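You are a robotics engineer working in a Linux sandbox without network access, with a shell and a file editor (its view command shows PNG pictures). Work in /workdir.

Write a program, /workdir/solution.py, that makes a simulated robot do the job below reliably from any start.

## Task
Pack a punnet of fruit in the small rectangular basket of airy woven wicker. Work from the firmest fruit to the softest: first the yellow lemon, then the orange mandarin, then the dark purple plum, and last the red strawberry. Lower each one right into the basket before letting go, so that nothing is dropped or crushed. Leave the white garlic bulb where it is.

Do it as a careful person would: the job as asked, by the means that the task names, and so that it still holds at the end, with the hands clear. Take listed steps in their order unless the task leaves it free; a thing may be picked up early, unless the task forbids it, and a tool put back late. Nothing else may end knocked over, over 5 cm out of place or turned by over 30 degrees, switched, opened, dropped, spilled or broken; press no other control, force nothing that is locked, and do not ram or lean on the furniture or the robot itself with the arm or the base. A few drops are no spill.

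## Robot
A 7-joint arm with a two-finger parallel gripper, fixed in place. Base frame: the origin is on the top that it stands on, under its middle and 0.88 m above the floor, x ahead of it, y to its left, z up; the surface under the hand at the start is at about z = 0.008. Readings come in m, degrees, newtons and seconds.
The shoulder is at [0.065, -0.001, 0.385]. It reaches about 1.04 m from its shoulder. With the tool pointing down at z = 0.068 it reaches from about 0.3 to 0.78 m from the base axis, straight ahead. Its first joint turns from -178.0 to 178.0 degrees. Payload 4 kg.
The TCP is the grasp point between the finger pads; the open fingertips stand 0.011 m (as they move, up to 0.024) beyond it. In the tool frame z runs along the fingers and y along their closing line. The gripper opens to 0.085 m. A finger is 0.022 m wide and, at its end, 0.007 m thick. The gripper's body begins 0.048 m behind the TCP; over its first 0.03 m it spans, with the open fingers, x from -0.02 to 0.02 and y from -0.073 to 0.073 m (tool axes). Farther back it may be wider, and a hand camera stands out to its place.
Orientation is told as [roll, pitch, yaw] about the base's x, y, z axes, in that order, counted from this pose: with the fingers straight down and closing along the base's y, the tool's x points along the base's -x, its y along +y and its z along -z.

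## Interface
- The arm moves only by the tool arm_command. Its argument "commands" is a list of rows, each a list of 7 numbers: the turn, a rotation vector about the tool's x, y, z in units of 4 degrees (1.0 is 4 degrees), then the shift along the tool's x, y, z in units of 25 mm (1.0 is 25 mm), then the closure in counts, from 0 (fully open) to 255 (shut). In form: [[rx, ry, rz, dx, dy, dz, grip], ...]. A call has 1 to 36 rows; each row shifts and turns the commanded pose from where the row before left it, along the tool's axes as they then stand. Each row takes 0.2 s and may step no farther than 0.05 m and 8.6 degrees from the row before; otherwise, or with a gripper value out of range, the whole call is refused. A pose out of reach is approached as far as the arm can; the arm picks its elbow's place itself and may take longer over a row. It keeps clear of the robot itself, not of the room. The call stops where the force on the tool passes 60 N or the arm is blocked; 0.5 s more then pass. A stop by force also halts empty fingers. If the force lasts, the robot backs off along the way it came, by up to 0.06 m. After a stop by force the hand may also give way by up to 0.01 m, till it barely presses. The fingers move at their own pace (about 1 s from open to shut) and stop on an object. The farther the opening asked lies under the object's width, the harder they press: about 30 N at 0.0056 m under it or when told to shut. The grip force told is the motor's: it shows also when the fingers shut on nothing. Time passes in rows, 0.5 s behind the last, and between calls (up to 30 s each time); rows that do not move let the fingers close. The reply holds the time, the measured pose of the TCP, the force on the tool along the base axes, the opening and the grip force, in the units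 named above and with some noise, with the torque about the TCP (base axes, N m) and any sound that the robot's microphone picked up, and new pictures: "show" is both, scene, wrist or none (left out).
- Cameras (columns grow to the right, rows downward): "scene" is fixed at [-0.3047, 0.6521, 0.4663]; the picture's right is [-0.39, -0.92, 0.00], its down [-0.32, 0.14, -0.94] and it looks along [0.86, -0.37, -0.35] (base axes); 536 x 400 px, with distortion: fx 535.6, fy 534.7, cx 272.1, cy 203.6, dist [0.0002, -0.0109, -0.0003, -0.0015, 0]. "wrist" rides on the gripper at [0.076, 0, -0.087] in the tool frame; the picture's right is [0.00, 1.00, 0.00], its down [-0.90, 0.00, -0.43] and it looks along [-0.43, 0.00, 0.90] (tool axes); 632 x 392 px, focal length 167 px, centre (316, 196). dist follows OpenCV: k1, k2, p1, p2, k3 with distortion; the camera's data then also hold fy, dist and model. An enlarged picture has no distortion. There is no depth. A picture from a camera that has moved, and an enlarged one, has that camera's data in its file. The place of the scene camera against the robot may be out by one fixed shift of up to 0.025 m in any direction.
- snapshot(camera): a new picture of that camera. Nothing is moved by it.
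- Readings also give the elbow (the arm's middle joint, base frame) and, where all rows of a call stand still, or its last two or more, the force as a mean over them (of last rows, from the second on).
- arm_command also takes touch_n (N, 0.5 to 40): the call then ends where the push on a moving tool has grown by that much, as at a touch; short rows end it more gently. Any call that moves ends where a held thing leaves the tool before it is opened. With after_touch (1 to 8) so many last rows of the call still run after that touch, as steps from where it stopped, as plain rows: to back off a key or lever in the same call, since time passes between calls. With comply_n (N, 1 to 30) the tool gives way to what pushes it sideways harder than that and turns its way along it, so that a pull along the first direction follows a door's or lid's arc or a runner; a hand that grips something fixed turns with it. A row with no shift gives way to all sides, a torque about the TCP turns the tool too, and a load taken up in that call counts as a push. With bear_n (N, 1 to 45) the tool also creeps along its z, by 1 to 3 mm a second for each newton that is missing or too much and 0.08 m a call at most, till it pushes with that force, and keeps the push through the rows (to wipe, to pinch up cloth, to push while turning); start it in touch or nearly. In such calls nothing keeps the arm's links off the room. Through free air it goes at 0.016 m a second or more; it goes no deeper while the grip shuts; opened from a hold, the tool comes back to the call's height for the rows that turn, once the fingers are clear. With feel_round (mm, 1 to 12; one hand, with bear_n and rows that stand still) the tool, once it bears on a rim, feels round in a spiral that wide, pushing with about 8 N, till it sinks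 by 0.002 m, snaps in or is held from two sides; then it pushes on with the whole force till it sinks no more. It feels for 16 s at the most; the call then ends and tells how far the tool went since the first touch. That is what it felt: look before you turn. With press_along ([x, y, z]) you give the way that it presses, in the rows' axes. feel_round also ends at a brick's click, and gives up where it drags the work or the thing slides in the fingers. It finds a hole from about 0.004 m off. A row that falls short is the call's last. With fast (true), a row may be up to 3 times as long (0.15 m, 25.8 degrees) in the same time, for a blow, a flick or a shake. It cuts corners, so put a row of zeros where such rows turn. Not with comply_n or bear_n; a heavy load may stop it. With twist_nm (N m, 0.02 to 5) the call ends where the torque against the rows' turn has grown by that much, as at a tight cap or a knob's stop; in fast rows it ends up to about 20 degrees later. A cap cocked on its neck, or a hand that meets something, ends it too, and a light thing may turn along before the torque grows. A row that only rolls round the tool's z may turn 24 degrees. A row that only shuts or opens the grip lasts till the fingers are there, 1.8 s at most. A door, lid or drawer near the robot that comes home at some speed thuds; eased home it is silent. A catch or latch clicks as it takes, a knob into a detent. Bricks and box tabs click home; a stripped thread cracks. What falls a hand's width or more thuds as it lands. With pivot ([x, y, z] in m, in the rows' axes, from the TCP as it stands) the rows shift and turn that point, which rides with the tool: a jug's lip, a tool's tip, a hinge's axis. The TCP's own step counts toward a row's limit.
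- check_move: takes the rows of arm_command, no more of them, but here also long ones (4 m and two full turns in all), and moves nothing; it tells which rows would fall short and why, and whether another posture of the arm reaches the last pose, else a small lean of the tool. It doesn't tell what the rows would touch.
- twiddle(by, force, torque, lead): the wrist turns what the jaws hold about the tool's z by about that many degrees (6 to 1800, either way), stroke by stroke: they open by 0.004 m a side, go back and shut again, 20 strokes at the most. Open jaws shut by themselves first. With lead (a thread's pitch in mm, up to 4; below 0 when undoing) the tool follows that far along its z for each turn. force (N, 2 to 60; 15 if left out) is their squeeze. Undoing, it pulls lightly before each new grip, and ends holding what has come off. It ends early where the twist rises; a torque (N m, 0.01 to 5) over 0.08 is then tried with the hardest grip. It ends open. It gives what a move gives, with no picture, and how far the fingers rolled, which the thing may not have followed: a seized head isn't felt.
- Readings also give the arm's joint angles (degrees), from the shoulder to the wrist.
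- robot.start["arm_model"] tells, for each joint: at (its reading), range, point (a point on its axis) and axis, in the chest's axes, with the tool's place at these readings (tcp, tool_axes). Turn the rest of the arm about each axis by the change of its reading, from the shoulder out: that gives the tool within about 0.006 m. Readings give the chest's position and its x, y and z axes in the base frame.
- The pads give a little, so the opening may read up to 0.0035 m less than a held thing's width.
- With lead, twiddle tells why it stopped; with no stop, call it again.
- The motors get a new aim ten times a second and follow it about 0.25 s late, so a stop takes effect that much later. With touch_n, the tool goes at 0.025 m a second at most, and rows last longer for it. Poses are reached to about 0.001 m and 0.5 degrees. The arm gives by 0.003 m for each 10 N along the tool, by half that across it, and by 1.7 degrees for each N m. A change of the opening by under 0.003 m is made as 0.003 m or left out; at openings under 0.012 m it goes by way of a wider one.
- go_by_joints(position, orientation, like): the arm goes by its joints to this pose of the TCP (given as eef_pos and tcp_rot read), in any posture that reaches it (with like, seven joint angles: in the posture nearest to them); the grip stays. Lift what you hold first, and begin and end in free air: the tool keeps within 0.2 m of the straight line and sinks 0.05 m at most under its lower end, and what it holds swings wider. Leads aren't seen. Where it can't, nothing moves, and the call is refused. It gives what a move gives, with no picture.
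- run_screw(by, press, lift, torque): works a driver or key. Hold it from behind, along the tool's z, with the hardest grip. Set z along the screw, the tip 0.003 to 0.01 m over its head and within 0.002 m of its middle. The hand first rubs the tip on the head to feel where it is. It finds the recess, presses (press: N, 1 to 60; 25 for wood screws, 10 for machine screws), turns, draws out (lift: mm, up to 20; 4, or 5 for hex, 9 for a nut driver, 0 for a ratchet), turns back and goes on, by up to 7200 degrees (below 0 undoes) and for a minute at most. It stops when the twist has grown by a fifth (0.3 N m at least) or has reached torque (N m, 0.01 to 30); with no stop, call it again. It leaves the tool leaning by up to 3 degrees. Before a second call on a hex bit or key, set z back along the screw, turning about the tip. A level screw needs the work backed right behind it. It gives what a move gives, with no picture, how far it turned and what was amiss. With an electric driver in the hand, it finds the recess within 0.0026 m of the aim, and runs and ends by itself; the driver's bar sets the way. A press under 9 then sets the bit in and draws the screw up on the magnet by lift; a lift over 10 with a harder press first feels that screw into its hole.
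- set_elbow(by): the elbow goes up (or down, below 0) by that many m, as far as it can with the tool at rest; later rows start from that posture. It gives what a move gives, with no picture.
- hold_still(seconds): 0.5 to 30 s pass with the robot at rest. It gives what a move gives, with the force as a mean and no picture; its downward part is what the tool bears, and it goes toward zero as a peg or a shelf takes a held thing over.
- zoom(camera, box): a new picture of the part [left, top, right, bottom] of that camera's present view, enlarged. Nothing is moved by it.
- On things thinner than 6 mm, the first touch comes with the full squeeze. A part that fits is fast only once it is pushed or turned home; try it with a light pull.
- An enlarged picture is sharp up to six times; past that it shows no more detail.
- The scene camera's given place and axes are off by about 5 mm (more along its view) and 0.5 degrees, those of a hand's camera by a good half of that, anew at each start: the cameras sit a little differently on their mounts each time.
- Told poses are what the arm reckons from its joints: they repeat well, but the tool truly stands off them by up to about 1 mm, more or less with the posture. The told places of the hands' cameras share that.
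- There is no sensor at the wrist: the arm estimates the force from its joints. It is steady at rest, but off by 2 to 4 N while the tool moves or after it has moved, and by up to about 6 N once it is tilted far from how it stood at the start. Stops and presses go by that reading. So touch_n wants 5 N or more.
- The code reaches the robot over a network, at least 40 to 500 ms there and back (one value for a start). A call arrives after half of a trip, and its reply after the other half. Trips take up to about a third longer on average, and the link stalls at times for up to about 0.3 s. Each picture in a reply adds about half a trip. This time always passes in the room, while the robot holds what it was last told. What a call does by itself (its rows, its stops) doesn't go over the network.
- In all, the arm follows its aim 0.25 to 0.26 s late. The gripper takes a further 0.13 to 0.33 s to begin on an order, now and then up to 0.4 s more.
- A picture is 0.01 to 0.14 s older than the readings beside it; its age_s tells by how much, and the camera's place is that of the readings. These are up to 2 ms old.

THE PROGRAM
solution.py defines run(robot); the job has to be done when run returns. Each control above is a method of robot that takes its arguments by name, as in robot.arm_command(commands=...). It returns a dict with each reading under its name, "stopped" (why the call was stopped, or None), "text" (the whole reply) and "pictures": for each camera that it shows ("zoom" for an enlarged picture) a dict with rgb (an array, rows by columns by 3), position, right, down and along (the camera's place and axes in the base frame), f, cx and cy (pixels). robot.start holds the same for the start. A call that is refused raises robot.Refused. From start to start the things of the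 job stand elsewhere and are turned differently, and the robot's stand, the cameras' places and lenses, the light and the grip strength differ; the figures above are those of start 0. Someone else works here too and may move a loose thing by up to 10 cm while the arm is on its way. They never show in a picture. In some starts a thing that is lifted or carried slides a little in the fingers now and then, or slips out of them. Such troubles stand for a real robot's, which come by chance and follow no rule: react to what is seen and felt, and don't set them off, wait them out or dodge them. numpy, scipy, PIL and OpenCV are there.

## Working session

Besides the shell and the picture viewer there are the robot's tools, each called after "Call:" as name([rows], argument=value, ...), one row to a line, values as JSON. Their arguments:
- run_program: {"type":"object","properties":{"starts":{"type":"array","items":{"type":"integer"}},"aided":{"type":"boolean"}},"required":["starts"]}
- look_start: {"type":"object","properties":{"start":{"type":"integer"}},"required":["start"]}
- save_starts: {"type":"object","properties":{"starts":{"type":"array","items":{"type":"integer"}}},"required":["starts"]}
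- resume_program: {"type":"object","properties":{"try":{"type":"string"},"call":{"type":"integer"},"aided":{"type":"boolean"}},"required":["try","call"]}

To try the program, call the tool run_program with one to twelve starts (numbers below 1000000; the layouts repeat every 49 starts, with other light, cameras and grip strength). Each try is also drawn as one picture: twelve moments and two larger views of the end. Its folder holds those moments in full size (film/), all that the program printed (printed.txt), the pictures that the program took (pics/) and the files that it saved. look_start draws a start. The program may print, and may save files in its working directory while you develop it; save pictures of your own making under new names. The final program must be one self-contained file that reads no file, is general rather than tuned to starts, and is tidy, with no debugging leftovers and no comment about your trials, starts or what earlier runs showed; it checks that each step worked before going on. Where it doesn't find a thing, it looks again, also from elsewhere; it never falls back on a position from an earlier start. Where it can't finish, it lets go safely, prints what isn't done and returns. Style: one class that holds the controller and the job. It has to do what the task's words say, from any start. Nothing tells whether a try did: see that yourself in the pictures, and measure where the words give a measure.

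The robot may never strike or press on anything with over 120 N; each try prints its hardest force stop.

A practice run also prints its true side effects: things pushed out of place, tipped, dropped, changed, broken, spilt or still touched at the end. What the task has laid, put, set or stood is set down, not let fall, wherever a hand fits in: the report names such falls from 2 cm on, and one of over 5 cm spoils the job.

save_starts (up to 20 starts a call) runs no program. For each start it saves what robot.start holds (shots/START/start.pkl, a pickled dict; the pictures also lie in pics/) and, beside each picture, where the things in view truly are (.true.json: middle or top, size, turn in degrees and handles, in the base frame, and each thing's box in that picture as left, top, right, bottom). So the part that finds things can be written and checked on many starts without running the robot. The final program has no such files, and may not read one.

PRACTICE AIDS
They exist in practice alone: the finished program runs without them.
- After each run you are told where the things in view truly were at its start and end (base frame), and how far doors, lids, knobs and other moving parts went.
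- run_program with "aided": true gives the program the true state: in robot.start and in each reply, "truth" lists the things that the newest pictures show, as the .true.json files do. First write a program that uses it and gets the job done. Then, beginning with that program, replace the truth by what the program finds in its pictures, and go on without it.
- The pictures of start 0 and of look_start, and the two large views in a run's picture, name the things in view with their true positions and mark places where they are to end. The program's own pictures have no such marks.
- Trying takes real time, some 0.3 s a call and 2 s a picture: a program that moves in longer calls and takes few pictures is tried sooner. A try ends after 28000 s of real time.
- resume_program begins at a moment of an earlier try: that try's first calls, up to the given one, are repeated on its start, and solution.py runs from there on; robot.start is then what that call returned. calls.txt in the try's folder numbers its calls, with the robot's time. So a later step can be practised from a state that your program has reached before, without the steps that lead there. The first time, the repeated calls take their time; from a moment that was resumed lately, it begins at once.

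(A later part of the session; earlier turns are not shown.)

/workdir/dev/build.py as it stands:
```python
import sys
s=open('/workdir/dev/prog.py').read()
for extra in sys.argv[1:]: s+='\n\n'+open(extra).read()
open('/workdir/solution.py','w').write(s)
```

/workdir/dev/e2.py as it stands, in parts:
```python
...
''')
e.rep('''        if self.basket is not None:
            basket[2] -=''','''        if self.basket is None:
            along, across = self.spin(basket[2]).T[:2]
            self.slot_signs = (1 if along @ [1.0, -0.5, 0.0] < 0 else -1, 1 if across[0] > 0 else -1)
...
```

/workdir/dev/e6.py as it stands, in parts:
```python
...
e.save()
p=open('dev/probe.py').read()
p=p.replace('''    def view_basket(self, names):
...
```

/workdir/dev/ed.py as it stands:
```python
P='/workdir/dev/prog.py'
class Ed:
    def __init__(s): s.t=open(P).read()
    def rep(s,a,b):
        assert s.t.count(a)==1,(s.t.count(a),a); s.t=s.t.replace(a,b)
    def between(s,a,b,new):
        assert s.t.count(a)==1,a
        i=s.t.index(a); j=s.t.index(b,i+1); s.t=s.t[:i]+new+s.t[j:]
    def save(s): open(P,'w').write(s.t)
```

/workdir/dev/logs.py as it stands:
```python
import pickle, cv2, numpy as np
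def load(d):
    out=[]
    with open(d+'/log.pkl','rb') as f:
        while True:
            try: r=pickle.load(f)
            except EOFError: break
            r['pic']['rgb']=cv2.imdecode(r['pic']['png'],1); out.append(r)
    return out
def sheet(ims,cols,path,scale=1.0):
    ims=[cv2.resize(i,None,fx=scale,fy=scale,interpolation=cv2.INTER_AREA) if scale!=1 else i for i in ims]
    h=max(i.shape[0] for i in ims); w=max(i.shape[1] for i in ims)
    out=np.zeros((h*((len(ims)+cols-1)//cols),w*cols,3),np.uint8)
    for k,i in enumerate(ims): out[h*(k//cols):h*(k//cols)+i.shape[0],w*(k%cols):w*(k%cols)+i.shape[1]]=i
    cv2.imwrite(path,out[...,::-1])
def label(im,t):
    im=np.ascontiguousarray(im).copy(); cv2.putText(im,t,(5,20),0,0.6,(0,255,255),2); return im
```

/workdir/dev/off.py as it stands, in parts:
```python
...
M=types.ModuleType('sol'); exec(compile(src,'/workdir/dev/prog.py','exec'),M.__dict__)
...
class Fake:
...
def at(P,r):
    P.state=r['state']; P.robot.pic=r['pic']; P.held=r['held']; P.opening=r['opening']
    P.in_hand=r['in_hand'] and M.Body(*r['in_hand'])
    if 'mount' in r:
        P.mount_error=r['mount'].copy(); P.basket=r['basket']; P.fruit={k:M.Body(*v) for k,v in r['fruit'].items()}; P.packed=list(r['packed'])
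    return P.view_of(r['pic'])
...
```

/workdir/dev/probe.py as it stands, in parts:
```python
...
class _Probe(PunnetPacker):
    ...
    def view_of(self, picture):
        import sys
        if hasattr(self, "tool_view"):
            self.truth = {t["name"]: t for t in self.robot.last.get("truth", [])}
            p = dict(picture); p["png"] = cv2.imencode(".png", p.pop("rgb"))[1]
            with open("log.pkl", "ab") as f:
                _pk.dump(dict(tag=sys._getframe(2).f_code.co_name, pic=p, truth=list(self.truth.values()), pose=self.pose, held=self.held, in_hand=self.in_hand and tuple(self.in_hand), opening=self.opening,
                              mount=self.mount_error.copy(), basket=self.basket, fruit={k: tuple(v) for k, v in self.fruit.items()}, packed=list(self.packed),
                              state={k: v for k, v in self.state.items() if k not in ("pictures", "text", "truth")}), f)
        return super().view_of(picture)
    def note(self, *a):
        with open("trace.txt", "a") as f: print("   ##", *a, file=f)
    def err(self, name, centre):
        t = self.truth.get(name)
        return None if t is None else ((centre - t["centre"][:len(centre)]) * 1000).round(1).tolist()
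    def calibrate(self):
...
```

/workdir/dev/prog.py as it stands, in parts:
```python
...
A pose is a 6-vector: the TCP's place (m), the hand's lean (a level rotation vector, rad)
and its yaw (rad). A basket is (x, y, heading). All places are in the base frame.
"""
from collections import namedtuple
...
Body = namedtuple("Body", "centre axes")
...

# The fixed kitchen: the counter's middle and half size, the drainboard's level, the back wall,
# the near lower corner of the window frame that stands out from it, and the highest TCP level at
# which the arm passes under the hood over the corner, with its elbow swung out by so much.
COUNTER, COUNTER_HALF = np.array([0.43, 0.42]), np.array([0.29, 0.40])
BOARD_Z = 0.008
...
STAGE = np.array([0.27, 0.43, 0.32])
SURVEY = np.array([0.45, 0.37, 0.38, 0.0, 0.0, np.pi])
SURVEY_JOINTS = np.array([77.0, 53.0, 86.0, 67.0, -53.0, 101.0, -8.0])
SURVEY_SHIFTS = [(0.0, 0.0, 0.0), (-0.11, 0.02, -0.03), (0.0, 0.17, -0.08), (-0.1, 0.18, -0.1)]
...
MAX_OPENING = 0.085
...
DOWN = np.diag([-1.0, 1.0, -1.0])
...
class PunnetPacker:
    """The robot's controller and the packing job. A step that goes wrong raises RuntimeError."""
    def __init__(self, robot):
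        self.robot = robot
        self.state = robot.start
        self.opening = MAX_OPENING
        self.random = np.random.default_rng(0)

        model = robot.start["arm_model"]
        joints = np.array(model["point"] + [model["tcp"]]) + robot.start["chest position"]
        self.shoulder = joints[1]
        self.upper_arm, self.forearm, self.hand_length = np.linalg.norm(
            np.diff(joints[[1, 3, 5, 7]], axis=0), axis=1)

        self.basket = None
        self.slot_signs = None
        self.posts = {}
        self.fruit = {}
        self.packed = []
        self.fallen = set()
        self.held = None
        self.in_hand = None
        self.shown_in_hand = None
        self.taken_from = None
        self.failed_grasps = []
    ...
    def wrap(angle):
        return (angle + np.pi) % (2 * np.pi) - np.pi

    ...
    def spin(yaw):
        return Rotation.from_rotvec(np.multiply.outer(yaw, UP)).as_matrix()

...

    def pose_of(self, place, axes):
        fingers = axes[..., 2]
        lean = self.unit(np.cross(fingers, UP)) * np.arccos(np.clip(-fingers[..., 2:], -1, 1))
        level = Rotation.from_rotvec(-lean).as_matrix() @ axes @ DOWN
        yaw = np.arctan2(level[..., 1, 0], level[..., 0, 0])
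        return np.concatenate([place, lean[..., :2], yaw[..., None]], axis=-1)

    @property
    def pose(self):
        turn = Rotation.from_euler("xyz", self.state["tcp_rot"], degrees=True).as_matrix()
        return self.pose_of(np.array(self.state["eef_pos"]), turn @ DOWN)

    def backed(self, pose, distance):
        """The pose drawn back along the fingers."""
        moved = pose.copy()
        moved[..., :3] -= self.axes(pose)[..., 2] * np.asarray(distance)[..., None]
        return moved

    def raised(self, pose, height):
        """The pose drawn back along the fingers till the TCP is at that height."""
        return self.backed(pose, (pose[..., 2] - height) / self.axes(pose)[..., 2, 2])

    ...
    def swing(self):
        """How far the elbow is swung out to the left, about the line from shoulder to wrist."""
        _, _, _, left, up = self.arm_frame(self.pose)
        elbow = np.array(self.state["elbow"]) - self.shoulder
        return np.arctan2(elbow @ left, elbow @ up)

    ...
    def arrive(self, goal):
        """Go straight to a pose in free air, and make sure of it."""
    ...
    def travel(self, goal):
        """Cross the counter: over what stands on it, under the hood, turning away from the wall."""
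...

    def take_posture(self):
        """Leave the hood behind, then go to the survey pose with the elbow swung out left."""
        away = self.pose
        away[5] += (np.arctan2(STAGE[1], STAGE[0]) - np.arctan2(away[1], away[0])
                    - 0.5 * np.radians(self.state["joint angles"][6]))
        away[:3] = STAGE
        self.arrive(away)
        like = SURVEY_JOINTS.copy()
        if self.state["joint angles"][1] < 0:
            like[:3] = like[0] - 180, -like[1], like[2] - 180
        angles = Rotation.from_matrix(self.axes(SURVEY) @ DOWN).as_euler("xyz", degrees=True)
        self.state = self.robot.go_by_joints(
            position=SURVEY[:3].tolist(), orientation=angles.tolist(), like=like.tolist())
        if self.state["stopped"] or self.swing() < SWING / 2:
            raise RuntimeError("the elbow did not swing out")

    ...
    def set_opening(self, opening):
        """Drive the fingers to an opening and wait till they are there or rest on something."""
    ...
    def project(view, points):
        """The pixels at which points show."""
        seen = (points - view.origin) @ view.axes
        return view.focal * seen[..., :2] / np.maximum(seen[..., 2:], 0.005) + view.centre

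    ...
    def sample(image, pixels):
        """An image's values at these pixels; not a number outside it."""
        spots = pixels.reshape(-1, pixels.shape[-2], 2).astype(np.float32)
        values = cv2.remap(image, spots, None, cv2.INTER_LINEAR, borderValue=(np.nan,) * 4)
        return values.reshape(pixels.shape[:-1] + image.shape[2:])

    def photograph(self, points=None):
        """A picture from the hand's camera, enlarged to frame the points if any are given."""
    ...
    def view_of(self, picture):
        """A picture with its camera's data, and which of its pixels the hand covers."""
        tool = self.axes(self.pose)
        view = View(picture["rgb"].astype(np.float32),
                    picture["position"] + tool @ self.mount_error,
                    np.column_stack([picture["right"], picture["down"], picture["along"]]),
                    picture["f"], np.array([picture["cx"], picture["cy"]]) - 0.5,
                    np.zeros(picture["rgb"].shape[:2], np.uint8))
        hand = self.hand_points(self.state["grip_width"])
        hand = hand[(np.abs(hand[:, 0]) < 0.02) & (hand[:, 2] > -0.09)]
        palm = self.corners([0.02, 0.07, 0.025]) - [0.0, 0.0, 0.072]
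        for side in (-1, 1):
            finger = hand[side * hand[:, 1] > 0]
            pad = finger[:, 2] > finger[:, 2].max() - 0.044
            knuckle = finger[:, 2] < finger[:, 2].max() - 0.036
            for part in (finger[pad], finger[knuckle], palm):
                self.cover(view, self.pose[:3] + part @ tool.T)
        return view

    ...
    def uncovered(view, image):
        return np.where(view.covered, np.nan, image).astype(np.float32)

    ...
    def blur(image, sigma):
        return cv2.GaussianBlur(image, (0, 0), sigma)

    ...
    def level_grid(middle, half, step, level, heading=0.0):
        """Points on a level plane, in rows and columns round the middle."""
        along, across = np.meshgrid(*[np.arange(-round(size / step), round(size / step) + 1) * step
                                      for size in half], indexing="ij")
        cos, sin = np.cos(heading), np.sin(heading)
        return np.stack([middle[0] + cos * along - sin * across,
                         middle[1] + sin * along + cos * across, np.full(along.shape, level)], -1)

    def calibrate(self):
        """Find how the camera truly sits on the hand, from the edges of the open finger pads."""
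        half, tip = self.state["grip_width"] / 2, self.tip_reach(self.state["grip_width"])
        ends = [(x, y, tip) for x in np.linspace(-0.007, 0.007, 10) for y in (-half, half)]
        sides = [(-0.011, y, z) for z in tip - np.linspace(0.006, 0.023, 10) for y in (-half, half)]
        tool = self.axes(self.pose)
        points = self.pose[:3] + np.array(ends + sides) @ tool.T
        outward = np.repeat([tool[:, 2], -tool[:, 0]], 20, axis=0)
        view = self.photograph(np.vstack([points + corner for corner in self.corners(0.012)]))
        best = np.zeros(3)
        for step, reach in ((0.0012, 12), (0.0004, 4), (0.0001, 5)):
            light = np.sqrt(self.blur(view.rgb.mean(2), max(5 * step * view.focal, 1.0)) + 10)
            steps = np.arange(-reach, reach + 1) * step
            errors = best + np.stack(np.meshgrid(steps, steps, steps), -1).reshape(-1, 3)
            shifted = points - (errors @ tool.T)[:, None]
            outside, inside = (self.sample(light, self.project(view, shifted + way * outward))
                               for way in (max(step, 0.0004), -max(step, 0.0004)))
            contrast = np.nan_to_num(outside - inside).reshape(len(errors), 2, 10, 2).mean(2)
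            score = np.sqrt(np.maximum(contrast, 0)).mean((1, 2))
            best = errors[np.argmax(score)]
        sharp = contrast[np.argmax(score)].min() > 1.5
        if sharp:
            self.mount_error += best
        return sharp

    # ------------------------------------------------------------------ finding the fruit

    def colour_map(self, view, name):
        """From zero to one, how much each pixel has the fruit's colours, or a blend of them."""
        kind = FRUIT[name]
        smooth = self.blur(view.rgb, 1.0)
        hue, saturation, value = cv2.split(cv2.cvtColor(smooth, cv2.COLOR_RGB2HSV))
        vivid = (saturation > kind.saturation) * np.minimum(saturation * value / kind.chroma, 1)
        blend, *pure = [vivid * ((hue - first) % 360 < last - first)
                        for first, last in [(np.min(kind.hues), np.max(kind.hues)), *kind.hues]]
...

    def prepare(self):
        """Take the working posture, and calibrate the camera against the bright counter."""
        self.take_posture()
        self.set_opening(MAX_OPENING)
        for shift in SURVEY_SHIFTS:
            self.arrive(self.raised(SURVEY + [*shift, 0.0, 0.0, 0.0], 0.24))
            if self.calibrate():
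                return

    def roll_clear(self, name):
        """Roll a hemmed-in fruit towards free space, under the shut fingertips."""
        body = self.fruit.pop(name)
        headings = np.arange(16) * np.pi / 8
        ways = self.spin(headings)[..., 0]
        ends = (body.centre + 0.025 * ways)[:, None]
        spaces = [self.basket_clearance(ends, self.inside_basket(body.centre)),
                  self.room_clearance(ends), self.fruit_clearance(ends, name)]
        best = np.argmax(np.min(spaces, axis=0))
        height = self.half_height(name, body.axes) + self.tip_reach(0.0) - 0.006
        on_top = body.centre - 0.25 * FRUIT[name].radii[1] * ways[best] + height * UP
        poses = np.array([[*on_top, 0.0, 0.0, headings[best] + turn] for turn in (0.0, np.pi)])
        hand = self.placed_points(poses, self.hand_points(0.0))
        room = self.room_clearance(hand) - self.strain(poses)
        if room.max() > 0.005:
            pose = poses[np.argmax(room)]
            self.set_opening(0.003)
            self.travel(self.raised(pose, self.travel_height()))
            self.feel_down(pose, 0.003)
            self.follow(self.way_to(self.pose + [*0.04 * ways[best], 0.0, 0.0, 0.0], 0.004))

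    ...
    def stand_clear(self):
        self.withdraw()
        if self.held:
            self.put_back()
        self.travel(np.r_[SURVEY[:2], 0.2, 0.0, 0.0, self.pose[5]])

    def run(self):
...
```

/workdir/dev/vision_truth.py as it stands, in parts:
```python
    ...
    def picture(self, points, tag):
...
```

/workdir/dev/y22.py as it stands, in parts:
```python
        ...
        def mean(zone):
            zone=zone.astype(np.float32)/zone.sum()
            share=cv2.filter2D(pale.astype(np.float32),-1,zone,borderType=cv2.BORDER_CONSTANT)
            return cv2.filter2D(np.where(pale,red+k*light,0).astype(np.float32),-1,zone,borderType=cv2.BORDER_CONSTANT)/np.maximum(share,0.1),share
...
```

View /workdir/pics/top_grad.png

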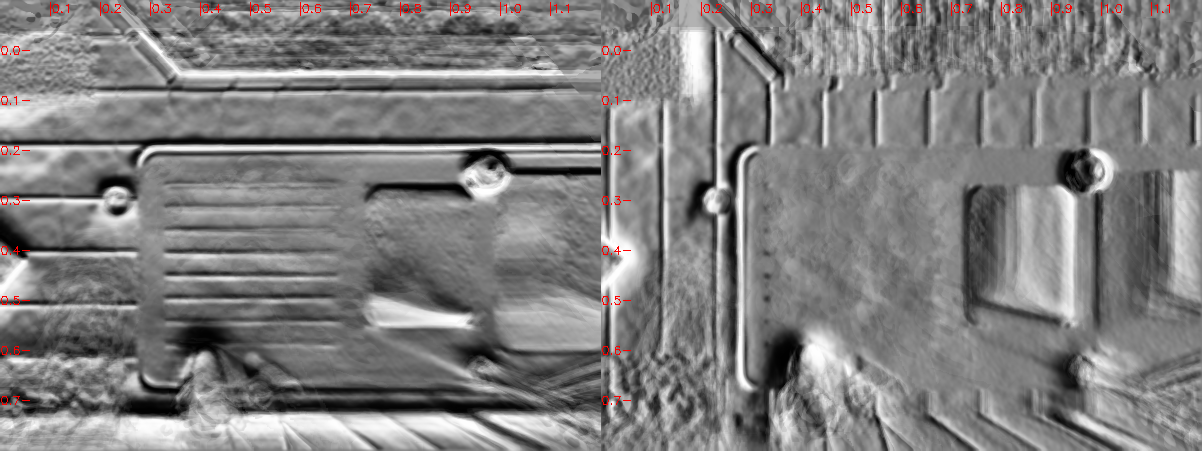

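```bash
cd /workdir; cp dev/prog.py dev/prog_v7.py; cat > dev/e15.py <<'EOF'
import sys; sys.path.insert(0,'/workdir/dev')
from ed import Ed
e=Ed()
e.rep('''and its yaw (rad). A basket is (x, y, heading). All places are in the base frame.
''','''and its yaw (rad). A basket is (x, y, heading). All places are in the kitchen's frame, which is
found from the pictures: x points to the back wall, y along it to the sink, z up from the counter.
''')
e.between('# The fixed kitchen:','COUNTER, COUNTER_HALF =','''# Straight edges of the built-in furniture: the axis that each lies across, its place on that axis,
# its two ends on the other axis, and whether the picture grows brighter (1) or darker (-1) there.
KITCHEN_EDGES = [
    (0, 0.048, 0.38, 1.20, 1),                                # the counter's front
    (0, 0.713, 0.00, 1.00, -1), (0, 0.745, 0.00, 1.00, 1),    # the shade at the foot of the wall
    (0, 0.182, 0.31, 1.20, -1), (0, 0.195, 0.31, 1.20, 1),    # the sink unit's front
    (1, 0.2635, 0.22, 0.64, -1), (1, 0.279, 0.22, 0.64, 1),   # its end
    (0, 0.400, 0.34, 0.66, -1), (0, 0.412, 0.34, 0.66, 1),    # the drainboard's middle grooves
    (0, 0.446, 0.34, 0.66, -1), (0, 0.457, 0.34, 0.66, 1),
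    (0, 0.273, 0.76, 0.91, -1), (0, 0.540, 0.77, 0.92, 1),    # the small basin
    (1, 0.733, 0.30, 0.52, -1), (1, 0.940, 0.30, 0.52, 1),
    (0, 0.243, 1.03, 1.20, -1), (1, 0.991, 0.30, 0.58, -1),   # the large basin
]
KITCHEN, KITCHEN_HALF = np.array([0.40, 0.60]), np.array([0.36, 0.60])

# The working area's middle and half size, the drainboard's level, the back wall, the near lower
# corner of the window frame that stands out from it, and the highest TCP level at which the arm
# passes under the hood over the corner, with its elbow swung out by so much.
''')
e.rep('''        self.shoulder = joints[1]
''','''        self.base_shoulder = joints[1]
''')
e.rep('''        self.basket = None
        self.slot_signs = None
''','''        self.kitchen = Body(np.zeros(3), np.eye(3))  # its origin and axes in the base frame
        self.basket = None
        self.slot_signs = None
''')
e.between('''    @property
    def pose(self):''','    def backed(','''    def from_base(self, point):
        return (point - self.kitchen.centre) @ self.kitchen.axes

    @property
    def shoulder(self):
        return self.from_base(self.base_shoulder)

    @property
    def pose(self):
        turn = Rotation.from_euler("xyz", self.state["tcp_rot"], degrees=True).as_matrix()
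        return self.pose_of(self.from_base(self.state["eef_pos"]), self.kitchen.axes.T @ turn @ DOWN)

''')
e.rep('''        elbow = np.array(self.state["elbow"]) - self.shoulder
''','''        elbow = self.from_base(self.state["elbow"]) - self.shoulder
''')
e.between('''        like = SURVEY_JOINTS.copy()''','''        if self.state["stopped"] or self.swing()''','''        origin, axes = self.kitchen
        like = np.radians(SURVEY_JOINTS)
        like[0] += np.arctan2(axes[1, 0], axes[0, 0])
        if self.state["joint angles"][1] < 0:
            like[:3] = like[0] - np.pi, -like[1], like[2] - np.pi
        turn = Rotation.from_matrix(axes @ self.axes(SURVEY) @ DOWN)
        self.state = self.robot.go_by_joints(
            position=(origin + axes @ SURVEY[:3]).tolist(),
            orientation=turn.as_euler("xyz", degrees=True).tolist(),
            like=np.degrees(self.wrap(like)).tolist())
''')
e.rep('''                    picture["position"] + tool @ self.mount_error,
                    np.column_stack([picture["right"], picture["down"], picture["along"]]),
''','''                    self.from_base(picture["position"]) + tool @ self.mount_error,
                    (np.array([picture[axis] for axis in ("right", "down", "along")])
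                     @ self.kitchen.axes).T,
''')
e.rep('''    # ------------------------------------------------------------------ finding the fruit
''','''    # ------------------------------------------------------------------ finding the kitchen

    def match_kitchen(self, view, half, turn, step):
        """The frame, within half of the present one's place and turn of it, that best puts the
        furniture's edges on those in a picture, and how much of them it explains."""
        plan = self.level_grid(KITCHEN, KITCHEN_HALF, step, 0.0)
        pattern = np.zeros((*plan.shape[:2], 2), np.float32)
        for axis, place, first, last, sign in KITCHEN_EDGES:
            across, along = plan[..., axis], plan[..., 1 - axis]
            near = np.maximum(1 - np.abs(across - place) / step, 0)
            pattern[..., axis] += sign * (1 + axis) * near * (first < along) * (along < last)
        grid = self.level_grid(KITCHEN, KITCHEN_HALF + half, step, 0.006)
        light = self.uncovered(view, np.log(self.blur(view.rgb.mean(2), 0.7) + 12))
        found = []
        for heading in np.linspace(-turn, turn, int(turn / step / 3) * 2 + 1):
            flat = self.sample(light, self.project(view, grid @ self.spin(heading).T))
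            slopes = np.dstack(np.gradient(self.blur(flat, 0.003 / step), step))
            score = cv2.matchTemplate(np.nan_to_num(np.tanh(slopes / 6)), pattern, cv2.TM_CCORR)
            best = np.unravel_index(np.argmax(score), score.shape)
            found.append((score[best], heading, *(grid[best] - plan[0, 0])[:2]))
        score, heading, *shift = max(found)
        axes = self.kitchen.axes @ self.spin(heading)
        return Body(self.kitchen.centre + axes @ [*shift, 0.0], axes), score / np.abs(pattern).sum()

    def find_kitchen(self):
        """Find how the robot stands in the kitchen, turning the hand to look round if need be."""
        unwind = -np.sign(self.state["joint angles"][6]) * np.pi / 2
        for attempt in range(4):
            if attempt:
                self.arrive(self.pose + [0.0, 0.0, 0.0, 0.0, 0.0, unwind])
            kitchen, score = self.match_kitchen(self.photograph(), 0.2, np.pi, 0.005)
            if score > 0.25:
                self.kitchen = kitchen
                return
        raise LookupError("the counter and the sink were not recognised")

    def refine_kitchen(self):
        kitchen, score = self.match_kitchen(self.photograph(), 0.02, 0.025, 0.001)
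        if score < 0.25:
            raise LookupError("the counter and the sink are not where they seemed to be")
        self.kitchen = kitchen

    # ------------------------------------------------------------------ finding the fruit
''')
e.between('    def prepare(self):','    def roll_clear(','''    def prepare(self):
        """Take the working posture, calibrate the camera and measure the kitchen with it."""
        self.find_kitchen()
        self.take_posture()
        self.set_opening(MAX_OPENING)
        for shift in SURVEY_SHIFTS:
            self.arrive(self.raised(SURVEY + [*shift, 0.0, 0.0, 0.0], 0.24))
            if self.calibrate():
                break
        self.arrive(SURVEY)
        self.refine_kitchen()

''')
e.rep('''        self.travel(np.r_[SURVEY[:2], 0.2, 0.0, 0.0, self.pose[5]])
''','''        if self.basket is not None:
            self.travel(np.r_[SURVEY[:2], 0.2, 0.0, 0.0, self.pose[5]])
''')
e.save()
EOF
python3 dev/e15.py; cd dev; cat > z3.py <<'EOF'
from off import *
from multiprocessing import Pool
cv2.setNumThreads(1)
def err(k,th):
    h=np.arctan2(k.axes[1,0],k.axes[0,0]); R=M.PunnetPacker.spin(th)
    return [np.degrees(M.PunnetPacker.wrap(h-th))]+[1000*x for p in ([0.724,0.1,0],[0.724,0.6,0]) for x in ((k.centre+k.axes@p)@R-p)[:2]]
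def job(d):
    n=int(d.split('/')[-1]); s=pickle.load(open(d+'/start.pkl','rb')); P=M.PunnetPacker(Fake(s)); P.robot.pic=s['pictures']['wrist']; th=-np.pi/4 if n%49==26 else 0
    t=time.time(); k,sc=P.match_kitchen(P.photograph(),0.2,np.pi,0.005); t=time.time()-t
    rivals=[]
    for q in (1,2,3):
        P.kitchen=M.Body(np.zeros(3),P.spin(th+q*np.pi/2)); rivals.append(P.match_kitchen(P.photograph(),0.2,np.pi/4+(0.6 if q!=2 else 0),0.005)[1])
    P.kitchen=k; k2,sc2=P.match_kitchen(P.photograph(),0.02,0.025,0.001)
    return [n,t,100*sc,100*max(rivals),*err(k,th),100*sc2,*err(k2,th)]
with Pool(2) as p: R=np.array(p.map(job,sorted(glob.glob('/workdir/shots/*'),key=lambda s:int(s.split('/')[-1]))))
print(R)
EOF
time timeout 570 python3 z3.py
```

```text
[[   0.     2.6   36.8   16.     0.    -5.    -5.    -5.    -5.    41.1    0.7    4.7    3.2   -1.5    3.1]
 [   1.     2.2   51.5   15.4    0.9    3.6    0.9   -4.     0.9   56.1    0.5    2.2   -1.6   -2.2   -1.6]
 [   2.     2.3   52.3   16.5    0.     0.     5.     0.     5.    56.7   -0.2   -1.7    5.7   -0.1    5.7]
 [   3.     2.3   34.8   14.8    0.9    3.6    0.9   -4.     0.9   38.9    0.3    0.6   -4.9   -2.3   -4.9]
 [   4.     2.4   36.8   15.4    0.9    3.5    5.9   -4.     5.9   39.5   -0.2   -0.5    2.4    1.3    2.4]
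 [   5.     2.7   34.4   14.7    0.9    5.7 -139.    -1.8 -139.1   38.5    1.2   11.  -137.4    0.4 -137.5]
 [   6.     2.2   44.2   16.6    0.    -5.    10.    -5.    10.    48.5    0.2   -3.3   10.3   -4.9   10.3]
 [   7.     2.4   34.6   17.1    0.    -5.     0.    -5.     0.    38.2    0.2   -5.3    4.3   -6.9    4.3]
 [   8.     2.3   46.6   15.2    0.     0.    10.     0.    10.    50.9    0.4    3.4   12.5    0.2   12.5]
 [   9.     2.5   54.6   17.6   -0.9   -3.5   -5.8    4.    -5.9   59.    -0.3    1.6   -3.1    4.4   -3.1]
 [  10.     2.3   37.1   15.9    0.     0.     5.     0.     5.    41.1    0.4    2.4    9.5   -0.8    9.5]
 [  11.     2.4   53.5   17.     0.     0.     5.     0.     5.    55.5    0.2    0.7    5.3   -0.9    5.3]
 [  12.     2.5   57.7   14.9    0.     0.     0.     0.     0.    64.     0.2    0.7    2.3   -0.9    2.3]
 [  13.     2.5   35.2   13.1    0.9    3.4   10.9   -4.1   10.9   38.9    0.9    5.4   10.    -2.1    9.9]
 [  14.     2.6   51.4   18.8    0.     0.     0.     0.     0.    59.4    0.2    4.7    1.3    3.1    1.3]
 [  15.     2.3   49.1   17.2    0.     0.     0.     0.     0.    56.5    0.    -4.    -2.    -4.    -2. ]
 [  16.     2.4   33.1   11.5    0.     0.     0.     0.     0.    35.4   -1.3   -8.8   -6.6    2.2   -6.7]
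 [  17.     2.4   66.4   17.3    0.     0.    -5.     0.    -5.    74.6    0.5    7.1   -2.1    2.4   -2.2]
 [  18.     2.4   40.1   15.1    0.    -5.    -5.    -5.    -5.    42.1   -0.4   -4.4  -10.5   -1.3  -10.5]
 [  19.     2.6   56.3   15.9    0.     0.    -5.     0.    -5.    60.1   -0.4   -4.4   -4.5   -1.2   -4.5]
 [  21.     2.6   67.2   18.7    0.    -5.     0.    -5.     0.    71.9    0.    -3.     4.    -3.     4. ]
 [  22.     2.7   59.9   17.7    0.     0.     0.     0.     0.    63.8   -0.2    1.3   -0.3    2.9   -0.3]
 [  23.     2.7   53.9   11.8    0.     0.     0.     0.     0.    56.5   -0.4   -3.4   -1.5   -0.2   -1.5]
 [  24.     2.7   40.5   19.3    0.     0.     0.     0.     0.    44.7    0.2    5.7    3.3    4.1    3.3]
 [  25.     2.6   65.8   20.2    0.     0.    -5.     0.    -5.    69.     0.     1.    -6.     1.    -6. ]
 [  26.     2.6   65.2   14.6    0.2   -0.4   -2.3   -2.2   -2.3   70.4    0.    -0.    -4.5   -0.4   -4.5]
 [  27.     2.7   60.2   16.5    0.     0.    -5.     0.    -5.    65.2    0.2    2.7    1.3    1.1    1.3]
 [  28.     2.6   43.3   17.6    0.     0.    10.     0.    10.    46.5    0.2    2.7   10.3    1.1   10.3]
 [  29.     2.7   40.7   15.6    0.     0.     0.     0.     0.    45.9    0.    -2.     0.    -2.     0. ]
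 [  30.     2.8   70.4   17.1    0.     0.     0.     0.     0.    74.     0.2    3.7    3.3    2.1    3.3]
 [  31.     2.6   38.5   14.2    0.     0.    -5.     0.    -5.    42.3    0.4    2.4   -2.5   -0.8   -2.5]
 [  32.     2.6   62.4   18.3    0.     5.     0.     5.     0.    66.8    0.     3.    -1.     3.    -1. ]
 [  75.     2.5   47.9   13.9    0.2   -0.4   -2.3   -2.2   -2.3   52.    -0.1   -4.7   -3.8   -3.5   -3.8]
 [ 124.     2.5   57.2   15.3   -0.6   -3.9   -3.1    1.8   -3.1   60.9    0.2    7.6    2.3    5.5    2.3]]
real	2m8.604s
user	3m40.872s
sys	0m7.404s
```

Call:
save_starts(starts=[54,103,152,201,250,299,66,115,164,213,262,70,119,168,78,127,176,56,105,154])

```text
shots/54: start.pkl, pics/000_scene.true.json, pics/000_wrist.true.json
shots/103: start.pkl, pics/000_scene.true.json, pics/000_wrist.true.json
shots/152: start.pkl, pics/000_scene.true.json, pics/000_wrist.true.json
shots/201: start.pkl, pics/000_scene.true.json, pics/000_wrist.true.json
shots/250: start.pkl, pics/000_scene.true.json, pics/000_wrist.true.json
shots/299: start.pkl, pics/000_scene.true.json, pics/000_wrist.true.json
shots/66: start.pkl, pics/000_scene.true.json, pics/000_wrist.true.json
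shots/115: start.pkl, pics/000_scene.true.json, pics/000_wrist.true.json
shots/164: start.pkl, pics/000_scene.true.json, pics/000_wrist.true.json
shots/213: start.pkl, pics/000_scene.true.json, pics/000_wrist.true.json
shots/262: start.pkl, pics/000_scene.true.json, pics/000_wrist.true.json
shots/70: start.pkl, pics/000_scene.true.json, pics/000_wrist.true.json
shots/119: start.pkl, pics/000_scene.true.json, pics/000_wrist.true.json
shots/168: start.pkl, pics/000_scene.true.json, pics/000_wrist.true.json
shots/78: start.pkl, pics/000_scene.true.json, pics/000_wrist.true.json
shots/127: start.pkl, pics/000_scene.true.json, pics/000_wrist.true.json
shots/176: start.pkl, pics/000_scene.true.json, pics/000_wrist.true.json
shots/56: start.pkl, pics/000_scene.true.json, pics/000_wrist.true.json
shots/105: start.pkl, pics/000_scene.true.json, pics/000_wrist.true.json
shots/154: start.pkl, pics/000_scene.true.json, pics/000_wrist.true.json
```

Call:
save_starts(starts=[49,52,59,72,76,80,98,101,108,121,125,129,173,222,271,320,348,397,311,360])

```text
shots/49: start.pkl, pics/000_scene.true.json, pics/000_wrist.true.json
shots/52: start.pkl, pics/000_scene.true.json, pics/000_wrist.true.json
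shots/59: start.pkl, pics/000_scene.true.json, pics/000_wrist.true.json
shots/72: start.pkl, pics/000_scene.true.json, pics/000_wrist.true.json
shots/76: start.pkl, pics/000_scene.true.json, pics/000_wrist.true.json
shots/80: start.pkl, pics/000_scene.true.json, pics/000_wrist.true.json
shots/98: start.pkl, pics/000_scene.true.json, pics/000_wrist.true.json
shots/101: start.pkl, pics/000_scene.true.json, pics/000_wrist.true.json
shots/108: start.pkl, pics/000_scene.true.json, pics/000_wrist.true.json
shots/121: start.pkl, pics/000_scene.true.json, pics/000_wrist.true.json
shots/125: start.pkl, pics/000_scene.true.json, pics/000_wrist.true.json
shots/129: start.pkl, pics/000_scene.true.json, pics/000_wrist.true.json
shots/173: start.pkl, pics/000_scene.true.json, pics/000_wrist.true.json
shots/222: start.pkl, pics/000_scene.true.json, pics/000_wrist.true.json
shots/271: start.pkl, pics/000_scene.true.json, pics/000_wrist.true.json
shots/320: start.pkl, pics/000_scene.true.json, pics/000_wrist.true.json
shots/348: start.pkl, pics/000_scene.true.json, pics/000_wrist.true.json
shots/397: start.pkl, pics/000_scene.true.json, pics/000_wrist.true.json
shots/311: start.pkl, pics/000_scene.true.json, pics/000_wrist.true.json
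shots/360: start.pkl, pics/000_scene.true.json, pics/000_wrist.true.json
```

```bash
cd /workdir/dev; cat > z4.py <<'EOF'
from off import *
from multiprocessing import Pool
cv2.setNumThreads(1)
BASE=list(M.KITCHEN_EDGES)
def grout(axis,c,a,b): return [(axis,c-0.0053,a,b,-1),(axis,c+0.0053,a,b,1)]
T1=sum([grout(1,c,0.12,0.6) for c in (0.1235,0.230)],[])
T2=sum([grout(0,c,0.05,0.26) for c in (0.2965,0.4025,0.5087)],[])
T3=sum([grout(1,0.337+0.1068*k,0.09,0.175) for k in range(7)],[])
G=[(0,0.491,0.34,0.66,-1),(0,0.537,0.34,0.66,-1),(0,0.365,0.34,0.66,1),(0,0.319,0.34,0.66,1)]
SETS={'base':BASE,'+T1':BASE+T1,'+T1T2':BASE+T1+T2,'+T123':BASE+T1+T2+T3,'+T12G':BASE+T1+T2+G}
def maps(P,view,th,edges,step=0.005,half=0.2):
    plan=P.level_grid(M.KITCHEN,M.KITCHEN_HALF,step,0.0); pattern=np.zeros((*plan.shape[:2],2),np.float32)
    for axis,place,first,last,sign in edges:
        across,along=plan[...,axis],plan[...,1-axis]; near=np.maximum(1-np.abs(across-place)/step,0)
        pattern[...,axis]+=sign*(1+axis)*near*(first<along)*(along<last)
    grid=P.level_grid(M.KITCHEN,M.KITCHEN_HALF+half,step,0.006); light=P.uncovered(view,np.log(P.blur(view.rgb.mean(2),0.7)+12)); out=[]
    for h in th+np.radians([-1.4,-0.45,0.45,1.4]):
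        flat=P.sample(light,P.project(view,grid@P.spin(h).T)); sl=np.dstack(np.gradient(P.blur(flat,0.003/step),step))
        out.append(cv2.matchTemplate(np.nan_to_num(np.tanh(sl/6)),pattern,cv2.TM_CCORR)/np.abs(pattern).sum())
    return np.max(out,0)
def job(d):
    n=int(d.split('/')[-1]); s=pickle.load(open(d+'/start.pkl','rb')); P=M.PunnetPacker(Fake(s)); v=P.view_of(s['pictures']['wrist']); th=-np.pi/4 if n%49==26 else 0
    row=[n]; far=np.hypot(*np.mgrid[-40:41,-40:41])>6
    for k,E in SETS.items():
        m=maps(P,v,th,E); row+=[100*m[~far].max(),100*(m[~far].max()-m[far].max())]
    return row
with Pool(2) as p: R=np.array(p.map(job,sorted(glob.glob('/workdir/shots/*'),key=lambda s:int(s.split('/')[-1]))))
print(list(SETS)); print(R[np.argsort(R[:,2])[:10]]); print(R.min(0)); print(np.median(R,0))
EOF
time timeout 570 python3 z4.py; cat hood.py | head -30
```

```text
['base', '+T1', '+T1T2', '+T123', '+T12G']
[[  5.   32.3  -3.   31.6   6.6  29.8   3.3  27.2   2.1  27.7   3.4]
 [ 70.   37.   -2.4  39.2   3.3  40.4   3.9  35.7   2.6  39.1   3.2]
 [152.   27.9  -0.6  25.9   3.3  27.1   1.9  24.2   2.   25.9   2.8]
 [164.   28.3   0.4  25.1   2.   23.3   0.8  20.    0.7  22.5   0.9]
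 [ 16.   32.5   1.2  39.3   8.3  40.3   7.5  35.5   6.3  38.8   6.4]
 [ 13.   35.2   1.9  39.1   5.4  42.1   5.8  37.    3.9  38.    4.6]
 [348.   43.3   2.6  41.1   6.8  39.5   5.1  37.5   2.7  37.8   5.9]
 [154.   39.6   2.8  43.4   8.4  43.8   8.4  39.1   4.9  42.1   7.1]
 [397.   43.2   3.2  42.    8.1  38.8   4.5  38.2   3.1  37.    5.4]
 [ 10.   36.2   4.4  40.4   7.7  39.8   5.4  36.3   4.8  39.9   5.6]]
[ 0.  27.9 -3.  25.1  2.  23.3  0.8 20.   0.7 22.5  0.9]
[62.5 45.4 10.5 44.3  9.6 43.6  9.3 39.6  8.8 42.2  8.9]
import numpy as np,cv2
POLY=np.array([(0.74,0.168),(0.607,0.168),(0.44,0.085),(0.30,-0.17),(0.1,-0.59),(0.74,-0.59)],np.float32)
def hood_dist(P):
    out=[]
    for p in P:
        d=-cv2.pointPolygonTest(POLY,(float(p[0]),float(p[1])),True); h=0.567-p[2]
        out.append(np.hypot(d,h) if d>0 and h>0 else max(d,h))
    return np.array(out)
def arm_dist(S,E,W):
    t=np.linspace(0,1,12)[:,None]
    return hood_dist(np.vstack([S+t*(E-S),E+t*(W-E)])).min()
real	0m8.520s
user	0m13.927s
sys	0m1.421s
```

```bash
cd /workdir; cat > dev/e16.py <<'EOF'
import sys; sys.path.insert(0,'/workdir/dev')
from ed import Ed
e=Ed()
e.rep('''    (0, 0.182, 0.31, 1.20, -1), (0, 0.195, 0.31, 1.20, 1),    # the sink unit's front
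''','''    (1, 0.118, 0.12, 0.60, -1), (1, 0.129, 0.12, 0.60, 1),    # two joints between its tiles
    (1, 0.225, 0.12, 0.60, -1), (1, 0.2355, 0.12, 0.60, 1),
    (0, 0.182, 0.31, 1.20, -1), (0, 0.195, 0.31, 1.20, 1),    # the sink unit's front
''')
e.rep('''    (0, 0.048, 0.38, 1.20, 1),                                # the counter's front
    (0, 0.713, 0.00, 1.00, -1), (0, 0.745, 0.00, 1.00, 1),    # the shade at the foot of the wall
''','''    (0, 0.713, 0.00, 1.00, -1), (0, 0.745, 0.00, 1.00, 1),    # the shade at the foot of the wall
    (0, 0.048, 0.38, 1.20, 1),                                # the counter's front
''')
e.between('    def match_kitchen(','    # ------------------------------------------------------------------ finding the fruit','''    def match_kitchen(self, view, half, turn, step):
        """For each heading within turn of the present frame's, the shift within half that best puts
        the furniture's edges on those in a picture: rows of score, heading and shift, best first."""
        plan = self.level_grid(KITCHEN, KITCHEN_HALF, step, 0.0)
        pattern = np.zeros((*plan.shape[:2], 2), np.float32)
        for axis, place, first, last, sign in KITCHEN_EDGES:
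            across, along = plan[..., axis], plan[..., 1 - axis]
            near = np.maximum(1 - np.abs(across - place) / step, 0)
            pattern[..., axis] += sign * (1 + axis) * near * (first < along) * (along < last)
        pattern /= np.abs(pattern).sum()
        grid = self.level_grid(KITCHEN, KITCHEN_HALF + half, step, 0.006)
        light = self.uncovered(view, np.log(self.blur(view.rgb.mean(2), 0.7) + 12))
        found = []
        for heading in np.linspace(-turn, turn, int(turn / step / 3) * 2 + 1):
            flat = self.sample(light, self.project(view, grid @ self.spin(heading).T))
            slopes = np.dstack(np.gradient(self.blur(flat, 0.003 / step), step))
            score = cv2.matchTemplate(np.nan_to_num(np.tanh(slopes / 6)), pattern, cv2.TM_CCORR)
            best = np.unravel_index(np.argmax(score), score.shape)
            found.append((score[best], heading, *(grid[best] - plan[0, 0])[:2]))
        return np.array(sorted(found, reverse=True))

    def correct_kitchen(self, heading, *shift):
        axes = self.kitchen.axes @ self.spin(heading)
        self.kitchen = Body(self.kitchen.centre + axes @ [*shift, 0.0], axes)

    def find_kitchen(self):
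        """Find how the robot stands in the kitchen, turning the hand till one heading stands out."""
        unwind = -np.sign(self.state["joint angles"][6]) * np.pi / 2
        for attempt in range(4):
            if attempt:
                self.arrive(self.pose + [0.0, 0.0, 0.0, 0.0, 0.0, unwind])
            best, *others = self.match_kitchen(self.photograph(), 0.2, np.pi, 0.005)
            rival = next(other for other in others if abs(self.wrap(other[1] - best[1])) > 0.2)
            if best[0] > max(0.2, 1.3 * rival[0]):
                self.correct_kitchen(*best[1:])
                return
        raise LookupError("the counter and the sink were not recognised")

    def refine_kitchen(self):
        score, *correction = self.match_kitchen(self.photograph(), 0.025, 0.03, 0.001)[0]
        if score < 0.25:
            raise LookupError("the counter and the sink are not where they seemed to be")
        self.correct_kitchen(*correction)

''')
e.between('    def take_posture(self):','        origin, axes = self.kitchen','''    def leave_corner(self):
        """Bring the hand out from under the hood, half unwinding its last joint."""
        away = self.pose
        away[5] += (np.arctan2(STAGE[1], STAGE[0]) - np.arctan2(away[1], away[0])
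                    - 0.5 * np.radians(self.state["joint angles"][6]))
        away[:3] = STAGE
        self.arrive(away)

    def take_posture(self):
        """Go to the survey pose, with the elbow swung out to the left."""
''')
e.rep('''        self.find_kitchen()
        self.take_posture()
''','''        self.find_kitchen()
        self.leave_corner()
        self.find_kitchen()
        self.take_posture()
''')
e.save()
EOF
python3 dev/e16.py; cd dev; cat > z3.py <<'EOF'
from off import *
from multiprocessing import Pool
cv2.setNumThreads(1)
def job(d):
    n=int(d.split('/')[-1]); s=pickle.load(open(d+'/start.pkl','rb')); P=M.PunnetPacker(Fake(s)); P.robot.pic=s['pictures']['wrist']; th=-np.pi/4 if n%49==26 else 0
    best,*others=P.match_kitchen(P.photograph(),0.2,np.pi,0.005); rival=next(o for o in others if abs(P.wrap(o[1]-best[1]))>0.2)
    return [n,100*best[0],100*rival[0],10*best[0]/rival[0],np.degrees(best[1]-th),*1000*best[2:],np.degrees(P.wrap(rival[1]-th))]
with Pool(2) as p: R=np.array(p.map(job,sorted(glob.glob('/workdir/shots/*'),key=lambda s:int(s.split('/')[-1]))))
print(R[np.argsort(R[:,3])[:8]]); print(R.min(0)); print(R.max(0))
EOF
time timeout 570 python3 z3.py
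```

```text
[[152.   24.   14.6  16.5   0.9   5.    0.  -89.6]
 [ 31.   33.2  18.9  17.6   0.    0.   -5.   89.6]
 [262.   40.4  21.1  19.2   0.    0.   -5.  -89.6]
 [164.   25.6  12.8  20.    0.    5.    0.  -55.1]
 [  5.   32.4  16.2  20.1   1.7  15.  -10.  -90.4]
 [  3.   36.6  18.2  20.1   0.9   5.  -10.  -89.6]
 [  7.   35.1  16.6  21.1   0.   -5.    0.  -21.5]
 [101.   43.1  19.6  21.9   0.    0.    0.  -89.6]]
[   0.    24.    10.    16.5   -0.9  -10.   -10.  -124.9]
[397.   65.4  21.1  52.8   1.7  20.    5.   90.4]
real	1m50.975s
user	3m23.274s
sys	0m1.415s
```

```bash
cd /workdir; python3 - <<'EOF'
s=open('dev/probe.py').read()
s=s.replace("mount=self.mount_error.copy(),","kitchen=tuple(self.kitchen), mount=self.mount_error.copy(),")
s=s.replace("""((centre - t["centre"][:len(centre)]) * 1000)""","""((centre - self.from_base(t["centre"])[:len(centre)]) * 1000)""")
s=s.replace("    def calibrate(self):","""    def match_kitchen(self, *a):
        r = super().match_kitchen(*a); self.score = r[0][0]; return r
    def correct_kitchen(self, *a):
        super().correct_kitchen(*a); o, R = self.kitchen; h = np.arctan2(R[1, 0], R[0, 0]); T = self.spin(np.round(h / (np.pi / 4)) * np.pi / 4)
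        self.note("kitchen", round(self.score, 2), round(np.degrees(h), 2), (1000 * o[:2]).round(1), [(1000 * ((o + R @ p) @ T - p))[:2].round(1).tolist() for p in ([0.724, 0.1, 0], [0.724, 0.6, 0])])
    def calibrate(self):""",1)
open('dev/probe.py','w').write(s)
s=open('dev/off.py').read()
s=s.replace("    if 'mount' in r:","    if 'kitchen' in r: P.kitchen=M.Body(*r['kitchen'])\n    if 'mount' in r:")
open('dev/off.py','w').write(s)
EOF
python3 dev/build.py dev/probe.py; awk 'length>100 {print NR": "length": "$0}' dev/prog.py
```

```text
155: 101:         return self.pose_of(self.from_base(self.state["eef_pos"]), self.kitchen.axes.T @ turn @ DOWN)
756: 101:         the furniture's edges on those in a picture: rows of score, heading and shift, best first."""
780: 101:         """Find how the robot stands in the kitchen, turning the hand till one heading stands out."""
```

Call:
run_program(starts=[26,124,173,152,164,348])

```text
start 26: the program ran to its end; ended at 202 s after 127 calls; force stops 0; side effects: none; picture: runs/037_start26/film.png
truly, at the start (base frame, m): lemon middle [0.578, -0.018, 0.036], turned 56.0 degrees; condiment basket middle [0.553, -0.383, 0.035], turned -135.0 degrees; mandarin middle [0.541, 0.168, 0.031], turned -169.0 degrees; plum middle [0.4, 0.056, 0.035], turned -90.0 degrees; strawberry middle [0.646, 0.083, 0.021], turned 89.0 degrees; garlic middle [0.375, -0.049, 0.023], turned -135.0 degrees; red mug middle [0.717, -0.158, 0.058], turned -105.0 degrees
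truly, at the end (base frame, m): lemon middle [0.51, -0.431, 0.032], turned -45.0 degrees; condiment basket middle [0.553, -0.383, 0.035], turned -135.0 degrees; mandarin middle [0.59, -0.331, 0.027], turned 152.0 degrees; plum middle [0.574, -0.395, 0.031], turned 131.0 degrees; strawberry middle [0.534, -0.371, 0.017], turned 36.0 degrees; red mug middle [0.717, -0.158, 0.058], turned -105.0 degrees; garlic middle [0.375, -0.049, 0.023], turned -135.0 degrees; small glass middle [0.792, -0.085, 0.036], turned -135.0 degrees
truly, parts that move: corner drawer slides from 0 (shut) to 288 (open) mm: 0 at the start, 0 to 0 on the way, 0 at the end
All four fruits were set down in the basket.

start 124: the program ran to its end; ended at 233 s after 128 calls; force stops 0; side effects: none; picture: runs/037_start124/film.png
truly, at the start (base frame, m): lemon middle [0.578, -0.018, 0.036], turned 56.0 degrees; condiment basket middle [0.553, -0.383, 0.035], turned -135.0 degrees; mandarin middle [0.541, 0.168, 0.031], turned -169.0 degrees; plum middle [0.4, 0.056, 0.035], turned -90.0 degrees; strawberry middle [0.646, 0.083, 0.021], turned 89.0 degrees; red mug middle [0.717, -0.158, 0.058], turned -105.0 degrees; garlic middle [0.375, -0.049, 0.023], turned -135.0 degrees
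truly, at the end (base frame, m): lemon middle [0.509, -0.432, 0.032], turned -46.0 degrees; condiment basket middle [0.553, -0.383, 0.035], turned -135.0 degrees; mandarin middle [0.589, -0.33, 0.027], turned 152.0 degrees; plum middle [0.572, -0.396, 0.031], turned 131.0 degrees; strawberry middle [0.535, -0.37, 0.017], turned 34.0 degrees; red mug middle [0.717, -0.158, 0.058], turned -105.0 degrees; garlic middle [0.375, -0.049, 0.023], turned -135.0 degrees; small glass middle [0.792, -0.085, 0.036], turned -135.0 degrees
truly, parts that move: corner drawer slides from 0 (shut) to 288 (open) mm: 0 at the start, 0 to 0 on the way, 0 at the end
All four fruits were set down in the basket.

start 173: the program ran to its end; ended at 215 s after 129 calls; force stops 0; side effects: none; picture: runs/037_start173/film.png
truly, at the start (base frame, m): lemon middle [0.578, -0.018, 0.036], turned 56.0 degrees; condiment basket middle [0.553, -0.383, 0.035], turned -135.0 degrees; mandarin middle [0.541, 0.168, 0.031], turned -169.0 degrees; plum middle [0.4, 0.056, 0.035], turned -90.0 degrees; strawberry middle [0.646, 0.083, 0.021], turned 89.0 degrees
truly, at the end (base frame, m): lemon middle [0.496, -0.442, 0.032], turned -43.0 degrees; condiment basket middle [0.553, -0.383, 0.035], turned -135.0 degrees; mandarin middle [0.591, -0.327, 0.027], turned 152.0 degrees; plum middle [0.574, -0.393, 0.031], turned 117.0 degrees; strawberry middle [0.534, -0.369, 0.017], turned 39.0 degrees; red mug middle [0.717, -0.158, 0.058], turned -105.0 degrees; garlic middle [0.375, -0.049, 0.023], turned -135.0 degrees; small glass middle [0.792, -0.085, 0.036], turned -135.0 degrees
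truly, parts that move: corner drawer slides from 0 (shut) to 288 (open) mm: 0 at the start, 0 to 0 on the way, 0 at the end
All four fruits were set down in the basket.

start 152: the program ran to its end; ended at 227 s after 121 calls; force stops 0; side effects: none; picture: runs/037_start152/film.png
truly, at the start (base frame, m): lemon middle [0.314, 0.611, 0.036], turned -127.0 degrees; condiment basket middle [0.484, 0.196, 0.035], turned 3.0 degrees; mandarin middle [0.381, 0.388, 0.031], turned -167.0 degrees; plum middle [0.481, 0.415, 0.035], turned 126.0 degrees; strawberry middle [0.535, 0.664, 0.021], turned 61.0 degrees; toaster middle [0.379, -0.163, 0.125], turned -40.0 degrees; garlic middle [0.3, 0.23, 0.023], turned -90.0 degrees; toaster board middle [0.365, -0.18, 0.015], turned -130.0 degrees
truly, at the end (base frame, m): lemon middle [0.546, 0.2, 0.032], turned 100.0 degrees; condiment basket middle [0.484, 0.196, 0.035], turned 3.0 degrees; mandarin middle [0.414, 0.206, 0.027], turned 172.0 degrees; plum middle [0.478, 0.176, 0.031], turned 132.0 degrees; strawberry middle [0.479, 0.226, 0.017], turned -79.0 degrees; red mug middle [0.619, 0.395, 0.058], turned -60.0 degrees; garlic middle [0.3, 0.23, 0.023], turned -90.0 degrees; small glass middle [0.62, 0.5, 0.036], turned -90.0 degrees
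All four fruits were set down in the basket.

start 164: the program ran to its end; ended at 175 s after 119 calls; force stops 0; side effects: none; picture: runs/037_start164/film.png
truly, at the start (base frame, m): lemon middle [0.424, 0.382, 0.036], turned 146.0 degrees; condiment basket middle [0.479, 0.202, 0.035], turned 4.0 degrees; mandarin middle [0.315, 0.587, 0.031], turned -152.0 degrees; plum middle [0.311, 0.367, 0.035], turned 62.0 degrees; strawberry middle [0.554, 0.581, 0.021], turned -46.0 degrees; red mug middle [0.619, 0.395, 0.058], turned -60.0 degrees; garlic middle [0.3, 0.23, 0.023], turned -90.0 degrees; small glass middle [0.62, 0.5, 0.036], turned -90.0 degrees; toaster middle [0.379, -0.163, 0.125], turned -40.0 degrees
truly, at the end (base frame, m): lemon middle [0.544, 0.21, 0.032], turned 101.0 degrees; condiment basket middle [0.479, 0.202, 0.035], turned 4.0 degrees; mandarin middle [0.412, 0.212, 0.027], turned 157.0 degrees; plum middle [0.474, 0.183, 0.031], turned 125.0 degrees; strawberry middle [0.479, 0.229, 0.017], turned 172.0 degrees; red mug middle [0.619, 0.395, 0.058], turned -60.0 degrees; garlic middle [0.3, 0.23, 0.023], turned -90.0 degrees; small glass middle [0.62, 0.5, 0.036], turned -90.0 degrees
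All four fruits were set down in the basket.

start 348: the program ran to its end; ended at 197 s after 123 calls; force stops 0; side effects: none; picture: runs/037_start348/film.png
truly, at the start (base frame, m): lemon middle [0.314, 0.611, 0.036], turned -127.0 degrees; condiment basket middle [0.484, 0.196, 0.035], turned 3.0 degrees; mandarin middle [0.381, 0.388, 0.031], turned -167.0 degrees; plum middle [0.481, 0.415, 0.035], turned 126.0 degrees; strawberry middle [0.535, 0.664, 0.021], turned 61.0 degrees; garlic middle [0.3, 0.23, 0.023], turned -90.0 degrees; toaster lever middle [0.359, -0.187, 0.157], slid to -0.0 (shut 0.0, open 0.076); toaster middle [0.379, -0.163, 0.125], turned -40.0 degrees; toaster board middle [0.365, -0.18, 0.015], turned -130.0 degrees
truly, at the end (base frame, m): lemon middle [0.548, 0.2, 0.032], turned 100.0 degrees; condiment basket middle [0.484, 0.196, 0.035], turned 3.0 degrees; mandarin middle [0.419, 0.205, 0.027], turned 172.0 degrees; plum middle [0.481, 0.176, 0.031], turned 130.0 degrees; strawberry middle [0.485, 0.226, 0.017], turned -80.0 degrees; red mug middle [0.619, 0.395, 0.058], turned -60.0 degrees; garlic middle [0.3, 0.23, 0.023], turned -90.0 degrees; small glass middle [0.62, 0.5, 0.036], turned -90.0 degrees
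truly, parts that move: toaster lever slides from 0 (shut) to 76 (open) mm: -0 at the start, -0 to -0 on the way, -0 at the end
All four fruits were set down in the basket.
```

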